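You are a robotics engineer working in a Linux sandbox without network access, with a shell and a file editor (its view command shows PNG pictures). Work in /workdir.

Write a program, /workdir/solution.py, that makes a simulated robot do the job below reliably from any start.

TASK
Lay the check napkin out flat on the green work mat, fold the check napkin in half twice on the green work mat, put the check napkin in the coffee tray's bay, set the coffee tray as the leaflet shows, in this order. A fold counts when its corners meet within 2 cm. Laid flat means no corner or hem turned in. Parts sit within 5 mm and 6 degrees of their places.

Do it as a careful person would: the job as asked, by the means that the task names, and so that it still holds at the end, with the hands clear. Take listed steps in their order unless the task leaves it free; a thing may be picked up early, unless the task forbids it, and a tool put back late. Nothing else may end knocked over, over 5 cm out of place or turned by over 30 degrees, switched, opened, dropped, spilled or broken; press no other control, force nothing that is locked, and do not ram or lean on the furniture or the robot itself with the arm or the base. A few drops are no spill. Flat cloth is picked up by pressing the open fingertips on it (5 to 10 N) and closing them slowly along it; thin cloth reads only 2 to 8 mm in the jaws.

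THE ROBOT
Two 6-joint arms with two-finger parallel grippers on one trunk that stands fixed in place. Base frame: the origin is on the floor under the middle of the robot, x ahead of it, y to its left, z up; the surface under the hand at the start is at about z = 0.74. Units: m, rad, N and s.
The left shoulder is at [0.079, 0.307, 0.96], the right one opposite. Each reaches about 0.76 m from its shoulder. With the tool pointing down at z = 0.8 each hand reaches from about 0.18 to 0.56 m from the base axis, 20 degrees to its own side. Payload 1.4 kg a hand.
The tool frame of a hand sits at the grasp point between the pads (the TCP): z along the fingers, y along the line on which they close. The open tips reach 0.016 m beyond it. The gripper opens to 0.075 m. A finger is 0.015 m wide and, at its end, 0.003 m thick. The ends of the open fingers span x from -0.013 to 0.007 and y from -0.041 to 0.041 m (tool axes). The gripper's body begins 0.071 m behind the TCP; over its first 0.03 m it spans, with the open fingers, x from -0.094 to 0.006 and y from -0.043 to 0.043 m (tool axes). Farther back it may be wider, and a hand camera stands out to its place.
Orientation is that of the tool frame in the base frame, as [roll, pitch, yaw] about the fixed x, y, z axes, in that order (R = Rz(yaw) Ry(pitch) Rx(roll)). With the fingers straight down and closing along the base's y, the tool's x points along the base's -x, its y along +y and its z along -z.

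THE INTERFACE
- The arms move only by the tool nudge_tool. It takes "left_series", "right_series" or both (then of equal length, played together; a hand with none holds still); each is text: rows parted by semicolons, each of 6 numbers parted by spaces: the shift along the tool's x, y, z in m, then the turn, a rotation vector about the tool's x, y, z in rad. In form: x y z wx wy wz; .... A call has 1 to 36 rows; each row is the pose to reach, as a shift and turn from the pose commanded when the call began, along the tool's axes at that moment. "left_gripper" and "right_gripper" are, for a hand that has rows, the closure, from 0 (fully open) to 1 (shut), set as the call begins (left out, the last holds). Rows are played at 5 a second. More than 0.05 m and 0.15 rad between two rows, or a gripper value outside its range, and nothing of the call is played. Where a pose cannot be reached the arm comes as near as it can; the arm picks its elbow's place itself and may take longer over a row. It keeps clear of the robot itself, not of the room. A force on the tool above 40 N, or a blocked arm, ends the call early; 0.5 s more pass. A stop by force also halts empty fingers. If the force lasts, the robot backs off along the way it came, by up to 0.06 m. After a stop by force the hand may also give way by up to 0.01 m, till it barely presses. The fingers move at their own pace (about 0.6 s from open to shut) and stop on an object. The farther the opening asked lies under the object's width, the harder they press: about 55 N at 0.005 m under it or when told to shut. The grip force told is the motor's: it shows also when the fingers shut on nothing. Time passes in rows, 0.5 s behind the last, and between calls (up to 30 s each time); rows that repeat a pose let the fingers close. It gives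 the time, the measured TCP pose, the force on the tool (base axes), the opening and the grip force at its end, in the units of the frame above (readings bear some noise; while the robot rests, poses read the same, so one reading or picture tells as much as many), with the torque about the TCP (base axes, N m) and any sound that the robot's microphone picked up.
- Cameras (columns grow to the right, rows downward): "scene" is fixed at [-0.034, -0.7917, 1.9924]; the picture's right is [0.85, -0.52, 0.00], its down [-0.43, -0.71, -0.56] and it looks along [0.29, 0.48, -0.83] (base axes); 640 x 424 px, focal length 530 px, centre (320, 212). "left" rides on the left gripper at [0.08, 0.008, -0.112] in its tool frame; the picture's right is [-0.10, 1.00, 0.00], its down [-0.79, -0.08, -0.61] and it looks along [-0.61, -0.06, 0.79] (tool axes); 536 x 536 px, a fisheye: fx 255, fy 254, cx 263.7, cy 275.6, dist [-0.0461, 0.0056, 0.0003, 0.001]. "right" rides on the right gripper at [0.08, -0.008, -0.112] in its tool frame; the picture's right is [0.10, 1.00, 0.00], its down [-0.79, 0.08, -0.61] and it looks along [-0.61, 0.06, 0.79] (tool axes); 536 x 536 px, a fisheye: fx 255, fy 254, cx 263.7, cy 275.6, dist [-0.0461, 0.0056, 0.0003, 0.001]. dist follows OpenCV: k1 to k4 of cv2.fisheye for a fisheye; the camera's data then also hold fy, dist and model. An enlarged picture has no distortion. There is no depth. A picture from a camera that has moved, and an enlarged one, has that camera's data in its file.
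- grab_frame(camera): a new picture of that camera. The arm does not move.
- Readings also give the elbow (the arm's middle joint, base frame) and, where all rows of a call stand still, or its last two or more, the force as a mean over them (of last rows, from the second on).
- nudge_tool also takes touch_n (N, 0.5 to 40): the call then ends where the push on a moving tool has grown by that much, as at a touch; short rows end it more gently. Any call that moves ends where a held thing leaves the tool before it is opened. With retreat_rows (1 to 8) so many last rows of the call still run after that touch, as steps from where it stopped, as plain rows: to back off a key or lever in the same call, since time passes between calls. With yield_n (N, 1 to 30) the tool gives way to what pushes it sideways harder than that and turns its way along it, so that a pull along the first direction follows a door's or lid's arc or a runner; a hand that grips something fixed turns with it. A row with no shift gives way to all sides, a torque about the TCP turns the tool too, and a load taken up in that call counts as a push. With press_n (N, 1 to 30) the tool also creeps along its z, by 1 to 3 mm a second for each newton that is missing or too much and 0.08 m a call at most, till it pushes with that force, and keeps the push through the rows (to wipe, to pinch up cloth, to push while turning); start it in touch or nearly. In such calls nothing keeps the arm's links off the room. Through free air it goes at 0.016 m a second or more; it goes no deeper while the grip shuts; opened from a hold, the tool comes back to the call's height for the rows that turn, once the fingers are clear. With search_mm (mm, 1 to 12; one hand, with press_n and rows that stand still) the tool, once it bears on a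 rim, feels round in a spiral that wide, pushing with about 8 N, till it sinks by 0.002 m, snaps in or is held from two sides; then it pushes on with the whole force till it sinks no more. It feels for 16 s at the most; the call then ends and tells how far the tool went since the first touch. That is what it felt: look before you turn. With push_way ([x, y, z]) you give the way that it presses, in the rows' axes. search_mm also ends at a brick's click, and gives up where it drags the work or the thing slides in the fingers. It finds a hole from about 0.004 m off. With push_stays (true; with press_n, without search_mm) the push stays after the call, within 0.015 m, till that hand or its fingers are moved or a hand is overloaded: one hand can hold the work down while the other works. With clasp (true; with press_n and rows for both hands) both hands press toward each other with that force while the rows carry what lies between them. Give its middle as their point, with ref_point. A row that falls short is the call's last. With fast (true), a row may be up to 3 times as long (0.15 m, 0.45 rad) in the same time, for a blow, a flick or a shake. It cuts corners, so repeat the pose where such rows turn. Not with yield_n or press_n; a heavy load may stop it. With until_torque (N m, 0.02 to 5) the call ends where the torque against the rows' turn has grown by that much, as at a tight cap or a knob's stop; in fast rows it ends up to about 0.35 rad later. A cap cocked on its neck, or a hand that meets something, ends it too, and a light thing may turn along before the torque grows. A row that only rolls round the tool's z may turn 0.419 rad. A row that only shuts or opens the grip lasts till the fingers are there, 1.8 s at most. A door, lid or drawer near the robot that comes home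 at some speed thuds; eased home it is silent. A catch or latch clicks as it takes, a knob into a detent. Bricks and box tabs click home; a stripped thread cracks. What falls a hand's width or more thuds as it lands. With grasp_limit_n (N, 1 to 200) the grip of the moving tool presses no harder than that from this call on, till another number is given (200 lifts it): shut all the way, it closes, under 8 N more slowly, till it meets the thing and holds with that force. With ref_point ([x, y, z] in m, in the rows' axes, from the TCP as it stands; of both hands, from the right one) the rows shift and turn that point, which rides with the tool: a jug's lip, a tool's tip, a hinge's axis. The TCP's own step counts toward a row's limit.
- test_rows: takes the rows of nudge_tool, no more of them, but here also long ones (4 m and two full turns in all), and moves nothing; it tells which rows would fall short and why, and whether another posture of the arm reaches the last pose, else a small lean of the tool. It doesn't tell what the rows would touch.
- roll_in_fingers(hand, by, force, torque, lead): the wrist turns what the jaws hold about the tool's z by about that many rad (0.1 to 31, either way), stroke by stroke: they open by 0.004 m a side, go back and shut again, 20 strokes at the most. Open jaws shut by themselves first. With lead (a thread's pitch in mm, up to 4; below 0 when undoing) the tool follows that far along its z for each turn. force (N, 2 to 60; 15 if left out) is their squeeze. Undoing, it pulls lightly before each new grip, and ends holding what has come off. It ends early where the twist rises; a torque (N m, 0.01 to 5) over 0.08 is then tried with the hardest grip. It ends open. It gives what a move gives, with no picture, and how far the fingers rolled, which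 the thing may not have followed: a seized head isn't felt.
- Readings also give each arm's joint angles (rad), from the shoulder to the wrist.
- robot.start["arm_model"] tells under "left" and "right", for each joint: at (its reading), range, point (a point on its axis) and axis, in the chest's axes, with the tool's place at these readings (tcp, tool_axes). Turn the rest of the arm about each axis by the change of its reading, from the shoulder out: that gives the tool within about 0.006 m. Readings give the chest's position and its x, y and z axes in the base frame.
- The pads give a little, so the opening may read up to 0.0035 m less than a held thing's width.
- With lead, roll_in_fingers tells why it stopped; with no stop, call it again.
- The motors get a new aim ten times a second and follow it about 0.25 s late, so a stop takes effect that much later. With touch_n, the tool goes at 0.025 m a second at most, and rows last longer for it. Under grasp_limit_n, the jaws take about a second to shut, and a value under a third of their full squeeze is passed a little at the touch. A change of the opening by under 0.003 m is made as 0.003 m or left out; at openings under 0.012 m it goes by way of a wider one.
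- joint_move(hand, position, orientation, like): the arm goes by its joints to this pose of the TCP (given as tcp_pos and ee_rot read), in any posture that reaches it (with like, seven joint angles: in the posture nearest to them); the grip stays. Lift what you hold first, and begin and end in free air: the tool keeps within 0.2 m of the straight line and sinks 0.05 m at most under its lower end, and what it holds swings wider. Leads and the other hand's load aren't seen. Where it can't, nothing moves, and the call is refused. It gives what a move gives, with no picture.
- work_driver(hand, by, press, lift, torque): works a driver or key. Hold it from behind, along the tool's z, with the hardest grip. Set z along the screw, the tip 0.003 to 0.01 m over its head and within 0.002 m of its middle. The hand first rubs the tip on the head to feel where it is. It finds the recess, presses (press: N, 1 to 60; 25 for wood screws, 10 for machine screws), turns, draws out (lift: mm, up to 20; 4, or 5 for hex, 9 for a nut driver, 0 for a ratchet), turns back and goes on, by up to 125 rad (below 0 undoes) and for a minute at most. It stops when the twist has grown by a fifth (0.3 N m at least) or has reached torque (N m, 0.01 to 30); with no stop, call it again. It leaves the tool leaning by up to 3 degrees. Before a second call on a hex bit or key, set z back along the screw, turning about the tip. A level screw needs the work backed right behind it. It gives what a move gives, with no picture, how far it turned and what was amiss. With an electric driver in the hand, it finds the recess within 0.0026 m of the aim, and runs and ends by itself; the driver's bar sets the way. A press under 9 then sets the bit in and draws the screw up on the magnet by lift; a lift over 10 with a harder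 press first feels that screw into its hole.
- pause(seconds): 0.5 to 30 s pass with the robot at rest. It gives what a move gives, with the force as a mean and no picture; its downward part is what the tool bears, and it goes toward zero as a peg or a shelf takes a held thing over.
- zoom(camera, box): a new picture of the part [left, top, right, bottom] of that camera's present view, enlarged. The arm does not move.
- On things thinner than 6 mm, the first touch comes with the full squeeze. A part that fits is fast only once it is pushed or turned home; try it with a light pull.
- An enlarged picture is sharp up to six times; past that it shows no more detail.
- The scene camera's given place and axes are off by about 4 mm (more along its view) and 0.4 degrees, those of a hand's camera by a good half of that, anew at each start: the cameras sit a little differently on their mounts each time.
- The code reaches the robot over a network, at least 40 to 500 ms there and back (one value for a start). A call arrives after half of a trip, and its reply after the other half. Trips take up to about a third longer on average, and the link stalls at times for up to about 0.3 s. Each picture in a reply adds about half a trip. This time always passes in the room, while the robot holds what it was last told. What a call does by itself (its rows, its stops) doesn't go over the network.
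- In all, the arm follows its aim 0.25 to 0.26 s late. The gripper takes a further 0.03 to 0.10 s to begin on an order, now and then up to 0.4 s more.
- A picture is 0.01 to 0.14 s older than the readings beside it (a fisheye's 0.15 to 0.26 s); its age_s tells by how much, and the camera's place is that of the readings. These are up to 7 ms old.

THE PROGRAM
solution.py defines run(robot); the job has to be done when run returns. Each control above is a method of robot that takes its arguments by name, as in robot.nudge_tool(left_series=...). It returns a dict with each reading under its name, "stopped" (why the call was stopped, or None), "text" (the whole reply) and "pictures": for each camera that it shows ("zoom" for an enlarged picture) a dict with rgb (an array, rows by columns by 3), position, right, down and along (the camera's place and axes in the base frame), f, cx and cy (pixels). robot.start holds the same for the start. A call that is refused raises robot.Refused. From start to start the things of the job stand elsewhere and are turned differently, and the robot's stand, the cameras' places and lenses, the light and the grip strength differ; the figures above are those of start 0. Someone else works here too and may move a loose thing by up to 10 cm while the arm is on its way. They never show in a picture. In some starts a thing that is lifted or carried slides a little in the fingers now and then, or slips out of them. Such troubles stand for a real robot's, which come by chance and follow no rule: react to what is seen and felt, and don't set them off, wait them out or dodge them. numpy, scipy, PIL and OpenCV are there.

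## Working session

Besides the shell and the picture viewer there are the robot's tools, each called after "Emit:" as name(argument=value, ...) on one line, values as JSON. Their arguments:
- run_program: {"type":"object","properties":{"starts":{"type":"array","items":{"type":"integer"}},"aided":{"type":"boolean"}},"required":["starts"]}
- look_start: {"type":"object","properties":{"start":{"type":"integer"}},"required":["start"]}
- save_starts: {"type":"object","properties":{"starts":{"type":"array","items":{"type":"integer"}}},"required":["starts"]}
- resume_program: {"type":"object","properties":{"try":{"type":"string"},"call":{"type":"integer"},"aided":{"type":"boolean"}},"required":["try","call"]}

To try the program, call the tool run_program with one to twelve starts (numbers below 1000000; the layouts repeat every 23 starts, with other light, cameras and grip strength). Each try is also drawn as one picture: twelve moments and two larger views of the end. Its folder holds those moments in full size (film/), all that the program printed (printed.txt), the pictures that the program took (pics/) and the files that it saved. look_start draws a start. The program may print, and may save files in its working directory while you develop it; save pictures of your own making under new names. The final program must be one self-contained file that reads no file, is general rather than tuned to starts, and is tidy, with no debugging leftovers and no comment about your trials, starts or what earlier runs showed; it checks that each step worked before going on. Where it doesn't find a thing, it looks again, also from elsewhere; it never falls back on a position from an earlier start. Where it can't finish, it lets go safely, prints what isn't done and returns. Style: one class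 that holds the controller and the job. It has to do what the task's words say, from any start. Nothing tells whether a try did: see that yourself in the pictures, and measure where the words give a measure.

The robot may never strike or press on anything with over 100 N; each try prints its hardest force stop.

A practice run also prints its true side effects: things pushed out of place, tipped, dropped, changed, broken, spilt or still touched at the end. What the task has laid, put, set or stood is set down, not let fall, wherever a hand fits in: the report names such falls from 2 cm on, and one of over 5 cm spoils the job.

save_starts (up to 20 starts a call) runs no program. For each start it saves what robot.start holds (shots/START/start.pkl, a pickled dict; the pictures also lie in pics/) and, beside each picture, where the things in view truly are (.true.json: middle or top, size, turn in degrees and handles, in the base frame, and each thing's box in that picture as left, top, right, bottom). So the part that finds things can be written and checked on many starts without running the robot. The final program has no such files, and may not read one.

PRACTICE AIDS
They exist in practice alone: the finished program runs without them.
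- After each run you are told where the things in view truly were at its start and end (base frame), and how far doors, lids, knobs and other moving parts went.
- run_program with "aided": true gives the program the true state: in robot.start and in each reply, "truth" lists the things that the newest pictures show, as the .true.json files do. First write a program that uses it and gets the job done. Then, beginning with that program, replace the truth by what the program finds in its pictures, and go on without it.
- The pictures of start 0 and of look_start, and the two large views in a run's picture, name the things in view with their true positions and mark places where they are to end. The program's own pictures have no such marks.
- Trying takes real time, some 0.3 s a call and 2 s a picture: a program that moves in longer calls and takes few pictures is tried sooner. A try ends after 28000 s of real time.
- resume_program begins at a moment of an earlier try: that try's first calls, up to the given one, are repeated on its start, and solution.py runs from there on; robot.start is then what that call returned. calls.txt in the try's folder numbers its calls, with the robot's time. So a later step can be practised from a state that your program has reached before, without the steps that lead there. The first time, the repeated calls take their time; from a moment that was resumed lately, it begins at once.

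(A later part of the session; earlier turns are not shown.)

```bash
cd /workdir && cat src/a_head.py src/b_geom.py src/k_motion.py
```

```text
"""Lay a napkin flat, fold it twice, put it in the coffee tray's bay and set the tray.

Lengths are in metres. Headings and leans given as plain numbers are in degrees. A hand's pose
is (place of the fingertips, tool axes), both in the base frame and corrected by the calibration.
"""
from itertools import permutations

import cv2
import numpy as np
from scipy.ndimage import binary_fill_holes, map_coordinates
from scipy.optimize import least_squares
from scipy.spatial.transform import Rotation

HANDS = ("left", "right")
SIDE = {"left": 1, "right": -1}
UP = np.array([0.0, 0.0, 1.0])
TABLE = 0.74
CLEAR = TABLE + 0.115           # fingertips at this height pass over everything on the mat
MAT_DEPTH = 0.51

# The arms.
TIP = 0.016                     # from the TCP to the fingertips
JAW = 0.075
JOINTS = [0, 1, 3, 4, 5, 6]     # the readings also list a joint that never moves
STIFFNESS = np.array([80.0, 80.0, 80.0, 10.0, 10.0, 10.0])
FRICTION_LAG = np.array([0.004, 0.013, 0.010, 0.008, 0.005, 0.007])
# How far off an arm may be: its joints, its fingertips at the home pose, its camera's mount.
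ARM_SPREAD = np.array([0.008, 0.012, 0.016, 0.05, 0.025, 0.04] + [0.003] * 6)

# The coffee tray, in its own frame: x from its middle toward the cork insert.
TRAY_HALF = np.array([0.215, 0.125])
BAY = -0.095
BAY_FLOOR = TABLE + 0.006
CORK_TOP = TABLE + 0.018
CORK_SPAN = (0.020, 0.208, 0.118)
HOLES = {"far left": (0.155, 0.075, 0.023), "far middle": (0.155, 0.0, 0.028),
         "far right": (0.155, -0.075, 0.023), "near left": (0.065, 0.075, 0.026),
         "near middle": (0.065, 0.0, 0.022), "near right": (0.065, -0.075, 0.026)}
CROCKERY_HALF = np.array([0.18, 0.095])


NAPKIN = 0.325
CHECK = 0.0325                  # the period of its pattern
CELL = 0.002                    # of the maps in which it is measured

# ---------------------------------------------------------------- geometry

def rotation(vector):
    return Rotation.from_rotvec(vector).as_matrix()


def rotation_vector(matrix):
    return Rotation.from_matrix(matrix).as_rotvec()


def about_z(degrees):
    return rotation(np.multiply.outer(np.radians(degrees), UP))


def length(vector):
    return np.linalg.norm(vector, axis=-1)


def unit(vector):
    return vector / (length(vector)[..., None] + 1e-12)


def way(degrees):
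    """The level unit vector with this heading."""
    return np.stack([np.cos(np.radians(degrees)), np.sin(np.radians(degrees))], -1)


def heading_of(vector):
    return np.degrees(np.arctan2(vector[..., 1], vector[..., 0]))


def wrap(degrees):
    return (degrees + 180) % 360 - 180


def at_height(place, z):
    place = np.asarray(place, float)[..., :2]
    return np.concatenate([place, np.zeros_like(place[..., :1]) + np.asarray(z)[..., None]], -1)


def placed(pose, points):
    """Points of a thing's own frame in the base frame, for its pose (x, y, heading)."""
    return pose[:2] + np.asarray(points, float)[..., :2] @ about_z(pose[2])[:2, :2].T


def pointing(heading, lean=0.0):
    """Tool axes: fingers down, leaning ahead along the heading, closing level and across it."""
    return about_z(heading) @ rotation([0, -np.radians(lean), 0]) @ np.diag([-1.0, 1.0, -1.0])


def forward(arm, joints):
    """TCP, tool axes, joint points and joint axes as the motors read them, for rows of angles."""
    turn = np.tile(np.eye(3), (len(joints), 1, 1))
    shift = np.zeros((len(joints), 3))
    points, axes = [], []
    for axis, point, angle in zip(arm["axis"], arm["point"], (joints - arm["at"]).T):
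        points.append(turn @ point + shift)
        axes.append(turn @ axis)
        step = rotation(angle[:, None] * axis)
        shift = shift + np.einsum("nij,nj->ni", turn, point - step @ point)
        turn = turn @ step
    return turn @ arm["tcp"] + shift, turn @ arm["axes"], np.stack(points, 1), np.stack(axes, 1)


def true_pose(arm, joints, error):
    """Fingertips, tool axes and Jacobian, given the joints' offsets and the arm's shift."""
    tcp, axes, points, joint_axes = forward(arm, joints + error[:6])
    tip = tcp + TIP * axes[:, :, 2]
    return tip + error[6:9], axes, np.concatenate([np.cross(joint_axes, tip[:, None] - points), joint_axes], 2)


def inverse(arm, tips, axes):
    """Joint angles for rows of poses, and which of them the arm reaches with room to spare."""
    tips, axes = np.reshape(tips, (-1, 3)), np.reshape(axes, (-1, 3, 3))
    bearing = heading_of(tips - arm["point"][0])
    joints = np.tile([0, 0.5, 1.5, 0.8, 1.57, 0], (len(tips), 1))
    joints[:, 0] = np.radians(bearing) * arm["axis"][0, 2]
    roll = np.radians(wrap(heading_of(axes[:, :, 1]) - 90 - bearing))
    joints[:, 5] = -np.clip(roll, -2, 2) * np.sign(arm["axis"][5] @ arm["axes"][:, 2])
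    weight = np.array([1, 1, 1, 0.2, 0.2, 0.2])
    for _ in range(14):
        tip, now, jacobian = true_pose(arm, joints, arm["error"])
        miss = np.c_[tips - tip, rotation_vector(axes @ now.transpose(0, 2, 1))] * weight
        if length(miss).max() < 3e-5:
            break
        jacobian = jacobian * weight
        normal = jacobian @ jacobian.transpose(0, 2, 1) + 1e-5 * np.eye(6)
        step = np.linalg.solve(normal, jacobian @ miss[..., None])[..., 0]
        step *= np.minimum(1, 0.5 / (np.abs(step).max(1, keepdims=True) + 1e-9))
        joints = np.clip(joints + step, arm["low"], arm["high"])
    return joints, length(miss) < 4e-4


def leaning_inverse(arm, tips, axes):
    """As inverse, but the tool leans away from the shoulder as far as each pose needs."""
    joints, reached = inverse(arm, tips, axes)
    short = np.flatnonzero(~reached)
    if len(short):
        angles = np.radians(np.arange(3, 76, 3))
        across = unit(np.cross(tips[short] - arm["point"][0], UP))
        leans = rotation((across[:, None] * angles[:, None]).reshape(-1, 3))
        found, good = inverse(arm, np.repeat(tips[short], len(angles), 0),
                              leans @ np.repeat(axes[short], len(angles), 0))
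        good = good.reshape(len(short), -1)
        joints[short] = found.reshape(len(short), -1, 6)[np.arange(len(short)), good.argmax(1)]
        reached[short] = good.any(1)
    return joints, reached


# ---------------------------------------------------------------- pictures

def project(view, points):
    """Pixels (column, row) of points; far outside the picture where the lens can't see them."""
    local = (np.asarray(points, float) - view["position"]) @ view["axes"].T
    radius = np.hypot(local[..., 0], local[..., 1]) + 1e-12
    angle = np.arctan2(radius, local[..., 2])
    if "dist" in view:
        spread = angle * np.polyval(np.r_[view["dist"][::-1], 1], angle ** 2)
        spread = np.where(spread < 0.98 * len(view["rgb"]) / 2 / view["f"], spread, 50)
    else:
        spread = np.tan(np.minimum(angle, 1.5))
    focal = np.array([view["f"], view.get("fy", view["f"])])
    return local[..., :2] * (spread / radius)[..., None] * focal + [view["cx"], view["cy"]]


def sample(image, pixels):
    return map_coordinates(image, np.moveaxis(pixels, -1, 0)[::-1], order=1)


def shifted(view, change, pivot):
    """The view with its camera turned about the pivot by change[:3] and moved by change[3:]."""
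    turn = rotation(change[:3])
    return {**view, "axes": view["axes"] @ turn.T,
            "position": pivot + turn @ (view["position"] - pivot) + change[3:]}


def grid(middle, half, cell):
    """Level places round a middle; x grows with the row and y with the column."""
    xs, ys = (np.arange(-round(h / cell), round(h / cell) + 1) * cell for h in np.ones(2) * half)
    return np.stack(np.meshgrid(xs + middle[0], ys + middle[1], indexing="ij"), -1)


def from_above(view, places, z):
    """The colours that the view shows at a grid of places on one level; black where unseen."""
    pixels = project(view, at_height(places, z)).astype(np.float32)
    return cv2.remap(view["rgb"], pixels, None, cv2.INTER_LINEAR).astype(np.float32)


def tints(rgb):
    """Red and blue against green, as logarithms: they change little with the light's strength."""
    logs = np.log(rgb.astype(np.float32) + 8)
    return logs[..., 0] - logs[..., 1], logs[..., 2] - logs[..., 1]


def best_match(image, places, pattern, half, headings, margin):
    """Score and pose (x, y, heading) at which a pattern, a function of own places, fits best."""
    cell = places[1, 0, 0] - places[0, 0, 0]
    inside = ((places > places[0, 0] + margin) & (places < places[-1, -1] - margin)).all(-1)
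    own = grid((0, 0), half, cell)
    best = (-1.0, None)
    for heading in headings:
        value = pattern(own @ about_z(heading)[:2, :2])
        known = ~np.isnan(value)
        value = np.where(known, value - np.nanmean(value), 0).astype(np.float32)
        mask = known.astype(np.float32)
        total, squares, product = (cv2.filter2D(a, -1, b, borderType=cv2.BORDER_CONSTANT) for a, b
                                   in ((image, mask), (image ** 2, mask), (image, value)))
        spread = np.maximum(squares - total ** 2 / mask.sum(), 0.01 * mask.sum() * image.var())
        score = inside * product / np.sqrt(spread * (value ** 2).sum() + 1e-9)
        peak = np.unravel_index(score.argmax(), score.shape)
        if score[peak] > best[0]:
            best = (score[peak], np.r_[places[peak], heading])
    return best


def edge_profiles(image, view, points, outward, reach):
    """Each outline point's pixel, the picture's direction across it, and the values that way."""
    pixels = project(view, points)
    along = project(view, points + 1e-3 * np.cross(outward, UP)) - pixels
    across = unit(along[:, ::-1] * [1, -1])
    across *= np.sign(((project(view, points + 1e-3 * outward) - pixels) * across).sum(1))[:, None]
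    offsets = np.arange(-reach, reach + 0.01, 0.25)
    return pixels, across, offsets, sample(image, pixels[:, None] + offsets[:, None] * across[:, None])


class Trouble(Exception):
    """A step did not work."""


class CoffeeJob:
    """Controls the two arms and does the job."""

    def __init__(self, robot):
        self.robot = robot
        self.reply = robot.start
        self.arms = {hand: self.make_arm(hand) for hand in HANDS}
        self.mounts = {hand: self.mount(hand, robot.start["pictures"][hand]) for hand in HANDS}
        self.goal = {}
        self.sightings = []     # of the cork insert; the calibration rests on them
        self.trays = []         # each pose in which the coffee tray was seen, the present one last
        self.tray_moved = True
        self.mat_edge = None
        self.crockery = None
        for hand in HANDS:
            self.take_reading_as_goal(hand)

    # ------------------------------------------------------------ moving

    def make_arm(self, hand):
        model, chest = self.reply["arm_model"][hand], np.array(self.reply["chest position"])
        limits = np.array(model["range"])[JOINTS]
        arm = {"at": np.array(model["at"])[JOINTS], "axis": unit(np.array(model["axis"])[JOINTS]),
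               "point": np.array(model["point"])[JOINTS] + chest, "tcp": model["tcp"] + chest,
               "axes": Rotation.from_matrix(np.transpose(model["tool_axes"])).as_matrix(),
               "low": limits[:, 0] + [0.1, 0.1, 0.45, 0.1, 0.1, 0.06],
               "high": limits[:, 1] - [0.1, 0.1, 0.1, 0.07, 0.1, 0.06], "error": np.zeros(12)}
        return {**arm, "home": inverse(arm, [0.35, 0.3 * SIDE[hand], 0.9], pointing(0))[0]}

    def shoulder(self, hand):
        return self.arms[hand]["point"][0, :2]

    def reading(self, hand):
        """Joint angles, TCP and tool axes as the motors tell them."""
        return (np.array(self.reply[f"{hand}_joint angles"])[JOINTS],
                np.array(self.reply[f"{hand}_tcp_pos"]),
                Rotation.from_euler("xyz", self.reply[f"{hand}_ee_rot"]).as_matrix())

    def corrected(self, hand, reading, error):
        joints, tcp, axes = reading
        model_tcp, model_axes = forward(self.arms[hand], joints[None])[:2]
        tip, true_axes, _ = true_pose(self.arms[hand], joints[None], error)
        return tip[0] + tcp - model_tcp[0], true_axes[0] @ model_axes[0].T @ axes

    def pose(self, hand):
        return self.corrected(hand, self.reading(hand), self.arms[hand]["error"])

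    def width(self, hand):
        return self.reply[f"{hand}_grip_width"]

    def take_reading_as_goal(self, hand):
        joints, tcp, axes = self.reading(hand)
        self.arms[hand].update(joints=joints, sent=joints, aim=(tcp, axes), lag=np.zeros(6))
        self.goal[hand] = self.pose(hand)

    def move(self, paths, pace=0.045, hold=0, opening=None, push=None, **options):
        """Lead hands through poses, in step with each other. Paths maps a hand to one pose or to
        a list; opening maps a hand to its jaws' width; push to a force that it ends with."""
        paths = {h: path if isinstance(path, list) else [path] for h, path in paths.items()}
        rows = {hand: [self.goal[hand]] for hand in paths}
        for targets in zip(*paths.values()):
            legs = [(rows[hand][-1], target) for hand, target in zip(paths, targets)]
            turns = [rotation_vector(start[1].T @ end[1]) for start, end in legs]
            count = int(np.ceil(max(1, *(length(end[0] - start[0]) / pace for start, end in legs),
                                    *(length(turn) / 0.13 for turn in turns))))
            for hand, (start, end), turn in zip(paths, legs, turns):
                rows[hand] += [(start[0] + share * (end[0] - start[0]), start[1] @ rotation(share * turn))
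                               for share in np.arange(1, count + 1) / count]
        plans = {hand: leaning_inverse(self.arms[hand], *map(np.array, zip(*rows[hand][1:])))
                 for hand in paths}
        if not all(reached.all() for _, reached in plans.values()):
            raise Trouble("a pose is out of reach")
        series = {}
        for hand, (joints, _) in plans.items():
            arm, series[hand] = self.arms[hand], []
            for row in joints:
                arm["lag"] = np.clip(arm["lag"] + row - arm["joints"], -FRICTION_LAG, FRICTION_LAG)
                arm["joints"] = row
                series[hand].append(row + arm["lag"])
            if push and hand in push:
                jacobian = true_pose(arm, joints[-1:], arm["error"])[2][0]
                bend = jacobian[:, :3] @ push[hand] / STIFFNESS
                series[hand][-1] = series[hand][-1] + (len(joints) == 1) * bend
                series[hand] += [series[hand][-1] + share * bend for share in (0.5, 1.0) if len(joints) > 1]
            self.goal[hand] = rows[hand][-1]
        count = max(map(len, series.values())) + hold
        self.play({hand: joints + joints[-1:] * (count - len(joints))
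                   for hand, joints in series.items()}, opening, **options)

    def play(self, series, opening=None, slips=False, **options):
        """Send rows of joint angles as tool poses, within the limits of a row and of a call."""
        knots = {h: np.array([self.arms[h]["sent"], *rows]) for h, rows in series.items()}
< truncated lines 327-330 >
...ength(np.diff(tcp, axis=0)) / 0.047,
                      length(rotation_vector(axes[:-1].transpose(0, 2, 1) @ axes[1:])) / 0.142]
        counts = np.maximum(np.ceil(np.max(needs, 0)), 1).astype(int)
        fine = {hand: np.vstack([np.linspace(a, b, n + 1)[1:] for a, b, n in zip(q, q[1:], counts)])
                for hand, q in knots.items()}
        for hand, width in (opening or {}).items():
            options[f"{hand}_gripper"] = float(np.clip(1 - width / JAW, 0, 1))
        for first in range(0, counts.sum(), 36):
            for hand, joints in fine.items():
                arm, joints = self.arms[hand], joints[first:first + 36]
                tcp, axes = forward(arm, joints)[:2]
                start, frame = arm["aim"]
                rows = np.c_[(tcp - start) @ frame, rotation_vector(frame.T @ axes)]
                options[f"{hand}_series"] = ";".join(" ".join(f"{v:.6f}" for v in row) for row in rows)
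                arm.update(sent=joints[-1], aim=(tcp[-1], axes[-1]))
            self.reply = self.robot.nudge_tool(**options)
            if self.reply["stopped"] or any("out of reach" in key for key in self.reply):
                for hand in series:
                    self.take_reading_as_goal(hand)
                if slips and "left the tool" in (self.reply["stopped"] or ""):
                    self.pr("SLIP")
                    return self.play({hand: [joints[-1]] for hand, joints in fine.items()})
                raise Trouble(self.reply["stopped"] or "an arm fell short")

    def jaws(self, opening, rows=1, **options):
        self.play({hand: [self.arms[hand]["sent"]] * rows for hand in opening}, opening, **options)

    def settle(self, hands, within=0.002, tries=3):
        """Work against the joints' friction till the fingertips stand over their goals."""
        for _ in range(tries):
            series = {}
            for hand in hands:
                arm, (tip, axes) = self.arms[hand], self.pose(hand)
                want, want_axes, jacobian = (x[0] for x in true_pose(arm, arm["joints"][None], arm["error"]))
                if length((want - tip) * [1, 1, 0.4]) > within:
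                    miss = np.linalg.solve(jacobian.T, np.r_[want - tip, rotation_vector(want_axes @ axes.T)])
                    trail = (arm["sent"] - arm["joints"] + miss) * np.sign(miss)
                    lag = np.sign(miss) * np.clip(trail, 0.7 * FRICTION_LAG, 3 * FRICTION_LAG)
                    arm["lag"] = np.where(np.abs(miss) > 0.002, lag, arm["sent"] - arm["joints"])
                    series[hand] = [arm["joints"] + arm["lag"]]
            if not series:
                return
            self.play(series)

    def raised(self, hand, z=CLEAR):
        tip, axes = self.goal[hand]
        return at_height(tip, max(tip[2], z)), axes

    def travel(self, targets, height=CLEAR, **options):
        """Go up, across and down to poses."""
        self.move({hand: [self.raised(hand, height), (at_height(tip, max(tip[2], height)), axes), (tip, axes)]
                   for hand, (tip, axes) in targets.items()}, **options)

    def parked(self, hand):
        return at_height(self.shoulder(hand) + 0.24 * way(35 * SIDE[hand]), 0.97), pointing(20 * SIDE[hand], 10)

    def stance(self, hand, place, headings, heights=(TABLE, CLEAR), lean_cost=0.7, most_lean=45):
        """The cheapest (heading, lean) in which the hand reaches a place at these heights, or None.
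        Headings holds (heading, cost) pairs."""
        bearing = heading_of(place[:2] - self.shoulder(hand))
        options = sorted((cost + lean_cost * lean + 0.1 * abs(wrap(heading - bearing)), wrap(heading), lean)
                         for heading, cost in headings if abs(wrap(heading - bearing)) < 108
                         for lean in range(0, most_lean + 1, 5))
        if not options:
            return None
        axes = np.array([pointing(heading, lean) for _, heading, lean in options])
        good = np.all([inverse(self.arms[hand], np.tile(at_height(place, z), (len(axes), 1)), axes)[1]
                       for z in heights], 0)
        return options[good.argmax()][1:] if good.any() else None

    # ------------------------------------------------------------ looking

    def look(self, camera):
        """A new view, taken at rest; a hand camera's place is corrected by the calibration."""
        for _ in range(4):
            picture = self.robot.grab_frame(camera=camera)["pictures"][camera]
            view = {**picture, "camera": camera,
                    "axes": np.array([picture[axis] for axis in ("right", "down", "along")])}
            if camera == "scene":
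                return view
            view.update(reading=self.reading(camera), opening=self.width(camera), mount=self.mount(camera, picture))
            if length(view["mount"][0] - self.mounts[camera][0]) < 0.001:
                break
            self.reply = self.robot.pause(seconds=0.5)
        return self.calibrated(view)

    def mount(self, hand, picture):
        """Where a hand's camera sits, from the fingertips and in the tool's axes."""
        _, tcp, axes = self.reading(hand)
        return ((picture["position"] - tcp) @ axes - [0, 0, TIP],
                np.array([picture[axis] for axis in ("right", "down", "along")]) @ axes)

    def calibrated(self, view):
        hand = view["camera"]
        if hand == "scene":
            return view
        error = self.arms[hand]["error"]
        tip, axes = self.corrected(hand, view["reading"], error)
        return {**view, "hand": (tip, axes), "position": tip + axes @ (view["mount"][0] + error[9:]),
                "axes": view["mount"][1] @ axes.T}

    def viewpoint(self, hand, place, z=1.03, back=0.10, turn=0.0):
        """A pose from which the hand's camera sees a place clear of the fingers."""
        offset = place[:2] - self.shoulder(hand)
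        reach = np.clip(length(offset) - back, 0.2, 0.42)
        lean = 20 + 60 * max(0, length(offset) - back - reach)
        return (at_height(self.shoulder(hand) + reach * unit(offset), z),
                pointing(heading_of(offset) + turn, min(lean, 45)))

    @property
    def tray(self):
        return self.trays[-1]

    def cork_middle(self):
        return placed(self.tray, [np.mean(CORK_SPAN[:2]), 0])

    def sight_tray(self, view, guess=None):
        """Find the cork insert in a view and add that to the calibration. Gives the coffee tray's
        pose as found and the view with its camera fitted to that pose, or None."""
        camera = view["camera"]
        if guess is None and self.trays:
            guess = self.tray
        if guess is None:
            area = (0.65, -0.2), (0.2, 0.35), np.arange(-48, 49, 4)
        else:
            area = placed(guess, [np.mean(CORK_SPAN[:2]), 0]), (0.13, 0.13), guess[2] + np.arange(-32, 33, 4)
        known = camera == "scene" or any(s["camera"] == camera for s in self.sightings)
        trials = [view] if known else [shifted(view, np.r_[np.radians(tilt) * view["axes"][0], 0, 0, 0],
                                               view["hand"][0]) for tilt in (-8, -4, 0, 4, 8)]
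        (score, tray), trial = max(((search_cork(t, *area), t) for t in trials), key=lambda r: r[0][0])
        if score < 0.33:
            return None
        if camera == "scene":
            pivot, frame = at_height(tray, CORK_TOP), np.eye(3)
            leeway, noise = [0.002, 0.002, 0.1, 0.03, 0.03, 0.001], [1, 1, 0.008, 0.01, 0.01, 1]
        else:
            frame = trial["axes"].T @ view["mount"][1]
            pivot = trial["position"] - frame @ view["mount"][0]
            leeway, noise = [0.03 if known else 0.1] * 2 + [0.1, 0.03, 0.03, 0.015], [0.006] * 3 + [0.0012] * 3
        change, covariance, share, miss = fit_cork(trial, tray, pivot, np.array(leeway))
        if share < 0.9 - score or share < 0.35 or miss > 0.42:
            return None
        if not self.trays or (known and (length(tray[:2] - self.tray[:2]) > 0.035
                                         or abs(tray[2] - self.tray[2]) > 8)):
            self.tray_moved = True
        if self.tray_moved:
            self.trays.append(tray)
            self.tray_moved = False
        back = about_z(tray[2]).T
        self.sightings.append({
            "camera": camera, "reading": view.get("reading", (pivot, frame)), "tray": len(self.trays) - 1,
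            "place": back @ (pivot + change[3:] - at_height(tray, 0.0)),
            "axes": back @ rotation(change[:3]) @ frame,
            "weight": np.linalg.cholesky(np.linalg.inv(4 * covariance + np.diag(np.square(noise)))).T})
        self.calibrate()
        return tray, shifted(trial, change, pivot)

    def calibrate(self):
        """Fit both arms' errors and the coffee tray's poses to the sightings."""
        def misses(state):
            errors, out = dict(zip(HANDS, state[:24].reshape(2, 12))), []
            for arm, error in zip(self.arms.values(), errors.values()):
                at_home = np.diff(forward(arm, arm["home"] + [0 * error[:6], error[:6]])[0], axis=0)[0]
                out.append((error + np.r_[np.zeros(6), at_home, 0, 0, 0]) / ARM_SPREAD)
            for seen in self.sightings:
                tray, camera = state[24:].reshape(-1, 3)[seen["tray"]], seen["camera"]
                place, axes = seen["reading"][-2:]
                if camera != "scene":
                    place, axes = self.corrected(camera, seen["reading"], errors[camera])
                    place = place + axes @ errors[camera][9:]
                turn = about_z(tray[2])
                out.append(seen["weight"] @ np.r_[rotation_vector(turn @ seen["axes"] @ axes.T),
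                                                  turn @ seen["place"] + at_height(tray, 0.0) - place])
            return np.concatenate(out)

        start = np.concatenate([self.arms[hand]["error"] for hand in HANDS] + self.trays)
        scale = np.r_[ARM_SPREAD, ARM_SPREAD, [0.01, 0.01, 2] * len(self.trays)]
        state = least_squares(misses, start, loss="soft_l1", f_scale=2, x_scale=scale, max_nfev=6).x
        self.trays = list(state[24:].reshape(-1, 3))
        for hand, error in zip(HANDS, state[:24].reshape(2, 12)):
            self.arms[hand]["error"] = error

    def survey(self):
        """Find the coffee tray, the mat and the crockery tray, and calibrate both hands."""
        self.travel({hand: self.parked(hand) for hand in HANDS}, opening=dict.fromkeys(HANDS, JAW))
        views = [self.look("scene")]
        self.sight_tray(views[0])
        for hand, other in (("right", "left"), ("left", "right")):
            for attempt, (z, back, turn) in enumerate(((1.03, 0.14, 15), (0.98, 0.06, -15), (1.06, 0.18, 0),
                                                       (0.98, 0.02, 0), (1.06, 0.24, -25))):
                place = self.cork_middle() if self.trays else np.array([0.65, -0.4 + 0.1 * attempt])
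                self.travel({hand: self.viewpoint(hand, place, z, back, turn), other: self.parked(other)}, hold=1)
                views.append(self.look(hand))
                self.sight_tray(views[-1])
                if sum(seen["camera"] == hand for seen in self.sightings) == 2:
                    break
            else:
                raise Trouble(f"the {hand} hand's camera doesn't find the coffee tray")
        for place in ((0.42, 0.25), (0.42, 0.45), (0.5, 0.1)):
            self.travel({"left": self.viewpoint("left", np.array(place))}, hold=1)
            views.append(self.look("left"))
            self.mat_edge, self.crockery, score = survey_mat([self.calibrated(view) for view in views], self.tray)
            self.pr('MAT',self.mat_edge,self.crockery,score)
            if score > 0.5:
                return
        raise Trouble("the crockery tray isn't found")

    # ------------------------------------------------------------ sliding the coffee tray

    def find_tray(self, hand, guess=None):
        for z, back, turn in ((0.96, 0.12, 0), (1.04, 0.16, 20), (1.04, 0.08, -20)):
            cork = placed(self.tray if guess is None else guess, [np.mean(CORK_SPAN[:2]), 0])
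            self.travel({hand: self.viewpoint(hand, cork, z, back, turn)}, hold=1)
            if self.sight_tray(self.look(hand), guess) or self.sight_tray(self.look("scene"), guess):
                return
        raise Trouble("the coffee tray isn't found")

    def rim_grip(self, poses):
        """A place on the bay's rim and the tool's axes, both in the tray's frame, by which the
        right hand can lead the tray through these poses."""
        grips = [((x, side * 0.1215), 0) for x in (-0.06, -0.11, -0.16) for side in (-1, 1)]
        grips += [((-0.2115, 0.0), turn) for turn in (90, -90)]
        for lean in (0, 10, 20, 30):
            for place, turn in grips:
                tips = [at_height(placed(pose, place), z) for pose in poses for z in (TABLE + 0.008, CLEAR)]
                axes = [pointing(pose[2] + turn, lean) for pose in poses for _ in range(2)]
                if min(tip[0] for tip in tips) > 0.2 and inverse(self.arms["right"], tips, axes)[1].all():
                    return np.array(place), pointing(turn, lean)
        raise Trouble("the coffee tray's rim is out of reach")

    def slide_tray(self, target, within=0.02):
        """Slide the coffee tray over the table by its rim to a pose."""
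        hand = "right"
        for _ in range(4):
            if length(self.tray[:2] - target[:2]) < within and abs(self.tray[2] - target[2]) < 8:
                return
            nearer = min(self.tray[0], target[0])
            route = [np.r_[nearer, self.tray[1:]], np.r_[nearer, target[1:]], target]
            place, axes = self.rim_grip([self.tray] + route)

            def on_rim(pose, z=TABLE + 0.0095):
                return at_height(placed(pose, place), z), about_z(pose[2]) @ axes

            self.travel({hand: on_rim(self.tray, TABLE + 0.07), "left": self.parked("left")},
                        opening={hand: 0.036}, hold=1)
            planned = self.tray
            self.sight_tray(self.look(hand))
            if length(self.tray[:2] - planned[:2]) > 0.02:
                continue
            self.move({hand: [on_rim(self.tray, TABLE + 0.04), on_rim(self.tray)]}, pace=0.02)
            self.settle([hand], within=0.003, tries=2)
            self.jaws({hand: 0}, grasp_limit_n=200)
            if 0.003 < self.width(hand) < 0.012:
                start = self.tray
                steps = np.vstack([np.linspace(a, b, 6)[1:] for a, b in zip([start] + route, route)
                                   if length((b - a) * [1, 1, 0.002]) > 0.005])
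                self.move({hand: [on_rim(pose) for pose in steps]}, pace=0.025)
                guess = target
            else:
                guess = self.tray
            self.jaws({hand: 0.03})
            self.tray_moved = True
            self.find_tray(hand, guess)
        raise Trouble("the coffee tray doesn't go where it should")
```

```bash
cd /workdir && cat src/l_cloth.py src/dev.py
```

```text
    # ------------------------------------------------------------ handling the napkin

    def read_napkin(self, view, middle, half=0.29):
        off_limits = [(self.tray, TRAY_HALF + 0.008), (self.crockery, CROCKERY_HALF + 0.008)]
        return read_napkin(view, middle, off_limits, half)

    def find_napkin(self):
        """Look at the napkin from above, and from elsewhere till a view shows all of it."""
        work = self.work + [NAPKIN / 2, 0]
        place, best = self.napkin_at, None
        for hand, z, back, aside in (("right", 1.04, 0.12, 0), ("right", 1.08, 0.12, -0.15), ("left", 1.06, 0.12, 0.1),
                                     ("left", 1.08, 0.18, 0.25), ("right", 1.08, 0.18, -0.3)):
            place = place if best or place is self.napkin_at and not aside else work + [0, aside]
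            self.travel({h: self.viewpoint(h, place, z, back) if h == hand else self.parked(h) for h in HANDS}, hold=1)
            napkin = self.read_napkin(self.look(hand), place)
            if napkin and (not best or napkin["area"] > best["area"] or napkin["cut"].sum() < 8):
                best, place = napkin, napkin["middle"]
                if napkin["cut"].sum() < 8:
                    break
        if not best:
            raise Trouble("the napkin isn't found")
        self.napkin_at = best["middle"]
        return best

    def holds_cloth(self, hand):
        return 0.0007 < self.width(hand) < 0.02

    def pinch(self, napkin, grips, openings=None, slides=None, press=7.0):
        """Pinch up the napkin; grips maps a hand to (place, heading, lean). A hand that has a
        slide moves by that while it closes, so that one fingertip stays where it is."""
        openings, slides = {hand: (openings or {}).get(hand, 0.04) for hand in grips}, slides or {}

        def at(z, share=0.0):
            return {hand: (at_height(place + share * slides.get(hand, 0), TABLE + z), pointing(heading, lean))
                    for hand, (place, heading, lean) in grips.items()}

        self.travel(at(0.10), opening=openings, hold=1)
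        for hand, (place, heading, lean) in grips.items():
            closer = self.read_napkin(self.look(hand), place, 0.13)
            shift, fit = shift_between(napkin, closer, place) if closer else (np.zeros(2), 0)
            self.pr("SHIFT", hand, shift, fit)
            if fit < 0.7 or length(shift) > 0.03:
                raise Trouble("the napkin has moved")
            grips = {**grips, hand: (place + shift * (1 if length(shift) > 0.007 else 0.5), heading, lean)}
        self.move(at(0.025), pace=0.03)
        self.settle(grips, within=0.003, tries=1)
        pressing = dict.fromkeys(grips, -press * UP)
        self.move(at(0.003), pace=0.015, push=pressing)
        self.snap("press")
        for share in (0.25, 0.5, 0.75, 1) if slides else ():
            self.move(at(0.003, share), push=pressing, slips=True)
            self.jaws({hand: (1 - share) * openings[hand] for hand in slides}, grasp_limit_n=30)
        for limit in (30, 200):
            self.jaws(dict.fromkeys(grips, 0), grasp_limit_n=limit)
        self.snap("shut")
        self.move(at(0.012, 1), pace=0.01)
        if not all(map(self.holds_cloth, grips)):
            self.move(at(0.004, 1), pace=0.01)
            self.let_go()
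            raise Trouble("a pinch came up empty")

    def let_go(self, opening=0.04):
        self.jaws(dict.fromkeys(HANDS, opening))
        self.snap("open")
        self.move({hand: self.raised(hand) for hand in HANDS})

    def span(self):
        return length(self.pose("left")[0] - self.pose("right")[0])

    def held(self, grips, middle, z, span, along):
        """Both hands' poses, with the line from the right to the left one turned to a heading."""
        turn = wrap(along - heading_of(grips["left"][0] - grips["right"][0]))
        poses = {}
        for hand, (_, heading, lean) in grips.items():
            place = middle + SIDE[hand] * span / 2 * way(along)
            bearing = heading_of(place - self.shoulder(hand))
            roll = np.clip(wrap(heading - bearing) + turn, -103, 103)
            poses[hand] = at_height(place, TABLE + z), pointing(bearing + roll, lean if span < 0.2 else 10)
        return poses

    def lay(self, grips, start, end, drop, span, along, tilt=0.0, iron=0.0, floor=0.0):
        """Lay what hangs by its drop from both hands, drawing it from one place to another.
        With the fingertips tilted ahead, the hem beyond them can't roll under."""
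        run, back = length(end - start), unit(start - end)
        steps = [(run, drop + 0.015, 0), (run - 0.025, drop - 0.015, 0), (min(drop - 0.03, run - 0.06), drop - 0.045, 0),
                 (0.06, 0.055, 1), (0.008, 0.022, 1), (0, 0.006, 1)]
        poses = [{hand: (tip, rotation(share * np.radians(tilt) * np.cross(UP, np.r_[back, 0])) @ axes)
                  for hand, (tip, axes) in self.held(grips, end + s * back, floor + z, span, along).items()}
                 for s, z, share in steps]
        self.move(poses[0], pace=0.035, hold=3)
        self.move({hand: [pose[hand] for pose in poses[1:]] for hand in HANDS}, pace=0.028)
        self.snap("down")
        if iron:
            self.move(self.held(grips, end, floor + 0.003, span, along), push=dict.fromkeys(HANDS, -iron * UP))
            self.snap("iron")
        self.let_go(self.P.get("op", 0.04))

    def grip_near(self, hand, napkin, tip, line):
        """The cost and (place, heading, lean) of the best grip on a tip of the outline, or None.
        A pinch takes best where it closes along the weave with both fingertips on the cloth."""
        places = napkin["places"][napkin["mask"] & (length(napkin["places"] - tip) < 0.06)]
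        places = places[np.argsort(length(places - tip))]
        weave = looked_up(napkin, "weave", places).mean()
        inward = unit(places.mean(0) - tip)
        options = [(tip + 0.02 * inward, heading_of(inward) + turn, cost)
                   for turn, cost in ((0, 50), (180, 55), (45, 75), (-45, 75), (90, 90), (-90, 90))]
        for heading in np.degrees(np.angle(weave)) / 4 + np.arange(0, 360, 90) if abs(weave) > 0.4 else ():
            feet = placed(np.r_[0, 0, heading], [[-0.006, 0.02], [0.01, 0.02], [-0.006, -0.02], [0.01, -0.02]])
            fits = looked_up(napkin, "depth", places[:, None] + feet).min(1) > 0.005
            if fits.any() and length(places[fits.argmax()] - tip) < 0.048:
                options.append((places[fits.argmax()], heading, 20 * abs(np.sin(np.radians(heading - line)))))
        best = None
        for place, heading, cost in sorted(options, key=lambda option: option[2]):
            if best is None or cost < best[0]:
                stance = self.stance(hand, place, [(heading + turn, abs(turn)) for turn in (0, 10, -10)], most_lean=35)
                if stance and (best is None or cost + 0.7 * stance[1] < best[0]):
                    best = cost + 0.7 * stance[1], (place, *stance)
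        return best

    def plan_spreading(self, napkin, stuck):
        """Grips on both ends of a hem or, if none shows, of the napkin's longest reach, and
        whether most of the cloth then hangs on the robot's side of them."""
        pairs = [] if stuck % 3 == 2 else hems_of(napkin)[:6]
        pairs += sorted(((length(end - start) - 0.5, start, end) for start, end in permutations(tips_of(napkin), 2)
                         if end[1] < start[1]), key=lambda pair: -pair[0])[:6]
        plans = []
        for worth, start, end in pairs:
            beyond = worth < 0 or start[1] > end[1]
            tips = dict(zip(HANDS, (start, end) if start[1] > end[1] else (end, start)))
            line = heading_of(tips["left"] - tips["right"])
            if abs(line - 90) > (68 if worth > 0 else 85) or plans and 500 * worth < max(plans)[0]:
                continue
            found = {hand: self.grip_near(hand, napkin, tips[hand], line) for hand in HANDS}
            if all(found.values()):
                merit = 500 * worth - 0.3 * sum(cost for cost, _ in found.values())
                plans.append((merit, len(plans), {hand: grip for hand, (_, grip) in found.items()}, not beyond))
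                self.pr("  plan", round(merit), round(worth, 3), tips, [(round(c), g[0].round(3), round(g[1]), g[2]) for c, g in found.values()])
        if not plans:
            raise Trouble("the napkin is out of reach")
        return max(plans)[2:]

    def spread(self, napkin, grips, away):
        """Lift the napkin by two grips, draw it taut between them and lay it down again."""
        self.pinch(napkin, grips)
        near, middle = self.work
        ends = (max(near - 0.035, 0.22), max(near + 0.295, 0.55)) if away else (near + 0.36, near + 0.026)
        start, end = np.array([[x, middle] for x in ends])
        over = np.array([near + 0.15, middle])
        span = min(length(grips["left"][0] - grips["right"][0]) - 0.02, 0.27)
        self.travel(self.held(grips, over, 0.335, span, 90), height=TABLE + 0.15, pace=0.035)
        while span < 0.35 and span - self.span() < 0.007:
            span += 0.015
            self.move(self.held(grips, over, 0.335, span, 90))
        self.pr("SPAN", span, self.span())
        self.nap("hang")
        self.lay(grips, start, end, 0.30, self.span() - self.P.get("slack", 0.004), 90, self.P.get("tilt", 30), self.P.get("iron", 0))
        self.napkin_at = self.work + [NAPKIN / 2, 0]

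    def lies_flat(self, napkin):
        corners, short, stray = quadrangle(napkin)
        sides = length(corners - np.roll(corners, 1, 0))
        skew = length(corners[0] - corners[2]) - length(corners[1] - corners[3])
        self.pr("QUAD area %.2f" % napkin["area"], corners.round(3).tolist(), "short", short.round(3), "stray %.3f" % stray, "sides", sides.round(3), "skew %.3f" % skew)
        return short.max() < 0.009 and stray < 0.009 and np.abs(sides - NAPKIN).max() < 0.016

    def flatten(self):
        areas, stuck = [0.0], 0
        for _ in range(12):
            napkin = self.find_napkin()
            if self.lies_flat(napkin):
                return napkin
            stuck = 0 if napkin["area"] > min(areas[-1] + 0.1, 0.85) else stuck + 1
            areas.append(napkin["area"])
            try:
                self.spread(napkin, *self.plan_spreading(napkin, stuck))
            except Trouble as trouble:
                self.pr("FAILED", trouble)
        raise Trouble("the napkin doesn't lie flat")

    def fold(self, napkin, line, insets, offset, end, along):
        """Pinch up the middle line that runs nearest to a heading, lift it and lay it down."""
        corners = quadrangle(napkin)[0]
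        middles = (corners + np.roll(corners, 1, 0)) / 2
        first = (unit(middles - middles.mean(0)) @ way(line)).argmax()
        line = heading_of(middles[first] - middles[first - 2])
        lean = 10 if length(middles[first] - middles[first - 2]) > 0.25 else 20
        grips = {hand: (middles[first - 1 + SIDE[hand]] - SIDE[hand] * inset * way(line) + offset * way(line + 90),
                        line + 90 + 90 * SIDE[hand], lean) for hand, inset in zip(HANDS, insets)}
        self.pr("FOLD", grips)
        self.pinch(napkin, grips)
        left, right = (self.goal[hand][0][:2] for hand in HANDS)
        span = length(left - right)
        self.move(self.held(grips, (left + right) / 2, 0.205, span, line), pace=0.025)
        self.pr("SPAN", span, self.span())
        self.nap("hang")
        self.lay(grips, end - 0.21 * way(along + 90), end, 0.18, span, along, self.P.get("ftilt", 0))
        self.napkin_at = end - 0.08 * way(along + 90)

import pickle, time
np.set_printoptions(precision=4,suppress=True,linewidth=170)
A=np.array
class Tap:
    def __init__(s,robot,job): s.r=robot; s.job=job; s.start=robot.start; s.Refused=getattr(robot,'Refused',Exception); s.n=0
    def __getattr__(s,name):
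        def f(**k):
            r=getattr(s.r,name)(**k); s.n+=1
            if r.get('truth') is not None: s.job.truth=r['truth']
            return r
        return f
class Dev(CoffeeJob):
    def __init__(s,robot):
        s.logf=open('log.txt','w'); s.t0=time.time(); s.truth=robot.start.get('truth'); s.nv=0
        CoffeeJob.__init__(s,Tap(robot,s))
    def pr(s,*a): print(*a,file=s.logf,flush=True)
    def play(s,series,opening=None,**o):
        import sys
        f=sys._getframe(1); names=[]
        while f and len(names)<3:
            if f.f_code.co_name not in('move','travel','<lambda>'): names.append(f.f_code.co_name)
            f=f.f_back
        try: CoffeeJob.play(s,series,opening,**o)
        except Trouble as e:
            s.pr('TROUBLE',e,[(k,v) for k,v in s.reply.items() if 'out of reach' in k]); raise
        finally:
            for h in series:
                p,R=s.pose(h)
                s.pr(' ','<'.join(names[:2]),'c%d'%s.robot.n,'t',s.reply['clock'],int(time.time()-s.t0),h[0],p.round(3),'err',((p-s.goal[h][0])*1000).round(0),'F',s.reply[h+'_contact_force'],'w',s.width(h),s.reply[h+'_grip_force'])
    def look(s,camera):
        v=CoffeeJob.look(s,camera); s.nv+=1
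        import sys
        d={k:x for k,x in v.items() if k!='rgb'}; d['truth']=s.truth; d['by']=sys._getframe(1).f_code.co_name; d['png']=cv2.imencode('.png',v['rgb'])[1]; d['widths']={h:s.width(h) for h in HANDS}; d['poses']={h:s.pose(h) for h in HANDS}
        pickle.dump(d,open('view%03d.pkl'%s.nv,'wb')); s.pr('  view',s.nv,camera,d['by'])
        return v
    def sight_tray(s,view,guess=None):
        t=time.process_time(); r=CoffeeJob.sight_tray(s,view,guess)
        s.pr('SIGHT',view['camera'],None if r is None else s.tray.round(4),len(s.trays),[np.r_[np.degrees(s.arms[h]['error'][:6]),1000*s.arms[h]['error'][6:]].round(1).tolist() for h in HANDS],'cpu %.1f'%(time.process_time()-t)); return r
    def thing(s,n):
        t=s.truth['things'] if isinstance(s.truth,dict) else s.truth
        return [x for x in t if x['name']==n][0]
    def nap(s,tag=''):
        n=[x for x in (s.truth['things'] if isinstance(s.truth,dict) else s.truth or []) if x['name']=='check napkin']
        if not n: return np.zeros((0,3))
        n=n[0]; s.pr('NAP',tag,n['own_corners'],n['lies_open'],n['top_z']); return np.array(n['own_corners'])

    def save(s,tag):
        d={k:v for k,v in s.__dict__.items() if k not in('robot','logf','reply','t0')}; d['calls']=s.robot.n
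        pickle.dump(d,open('state_%s.pkl'%tag,'wb')); s.pr('SAVED',tag,'call',s.robot.n,'clock',s.reply['clock'])
    def top(s,hand,place,tag='',z=1.04,back=0.12,turn=0):
        s.travel({hand:s.viewpoint(hand,A(place),z,back,turn)},hold=1); v=s.look(hand)
        im=from_above(v,grid(place,0.27,0.001),TABLE+0.002)[::-1,::-1,::-1].astype(np.uint8).copy()
        C=s.nap(tag)
        for i,c in enumerate(C): cv2.putText(im,str(i),(int(270-(c[1]-place[1])*1000)-4,int(270-(c[0]-place[0])*1000)+4),0,0.45,(255,0,0),1)
        cv2.imwrite('top%03d_%s.png'%(s.nv,tag),im); return C
    P={}
    def snap(s,tag):
        for h in s.P.get('snap',()):
            im=s.robot.grab_frame(camera=h)['pictures'][h]['rgb']; s.ns=getattr(s,'ns',0)+1
            cv2.imwrite('snap%03d_%s_%s.png'%(s.ns,h[0],tag),im[110:340,130:400,::-1])
    def find_napkin(s):
        n=CoffeeJob.find_napkin(s); C=s.nap('look')
        im=cv2.resize(np.ascontiguousarray(n['rgb'][::-1,::-1,::-1]).astype(np.uint8),None,fx=1.5,fy=1.5); top=n['places'][-1,-1]
        px=lambda p:tuple(int(x) for x in np.rint(((top-A(p)[:2])[::-1]/CELL+.5)*1.5-.5))
        for i,c in enumerate(C): cv2.putText(im,str(i),px(c+A([-.005,.005,0])),0,0.45,(255,0,0),1)
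        s.im=im; s.top_=top; s.imname='top%03d.png'%s.nv; cv2.imwrite(s.imname,im); s.save('v%d'%s.nv); return n
    def pinch(s,napkin,grips,*a,**k):
        px=lambda p:tuple(int(x) for x in np.rint(((s.top_-A(p)[:2])[::-1]/CELL+.5)*1.5-.5))
        for p,h,l in grips.values():
            for sg in(1,-1): cv2.line(s.im,px(p+sg*.02*way(h+90)-.006*way(h)),px(p+sg*.02*way(h+90)+.01*way(h)),(0,0,0),2)
        cv2.imwrite(s.imname,s.im); CoffeeJob.pinch(s,napkin,grips,*a,**k)
def resumed(robot,path):
    s=Dev.__new__(Dev); s.__dict__.update(pickle.load(open(path,'rb'))); s.logf=open('log.txt','w'); s.t0=time.time()
    s.robot=Tap(robot,s); s.robot.n=s.calls; s.reply=robot.start
    if 'home' not in s.arms['left']:
        for h,arm in s.arms.items(): arm['error']=np.zeros(12); arm['home']=inverse(arm,[0.35,0.3*SIDE[h],0.9],pointing(0))[0]
        s.calibrate(); s.calibrate(); s.mounts={h:(A([0.0804,0.0079*SIDE[h],-0.128]),None) for h in HANDS}
    return s
def variant():
    import glob
    return max(int(f.split('/')[-1][:3]) for f in glob.glob('/workdir/runs/*'))
```

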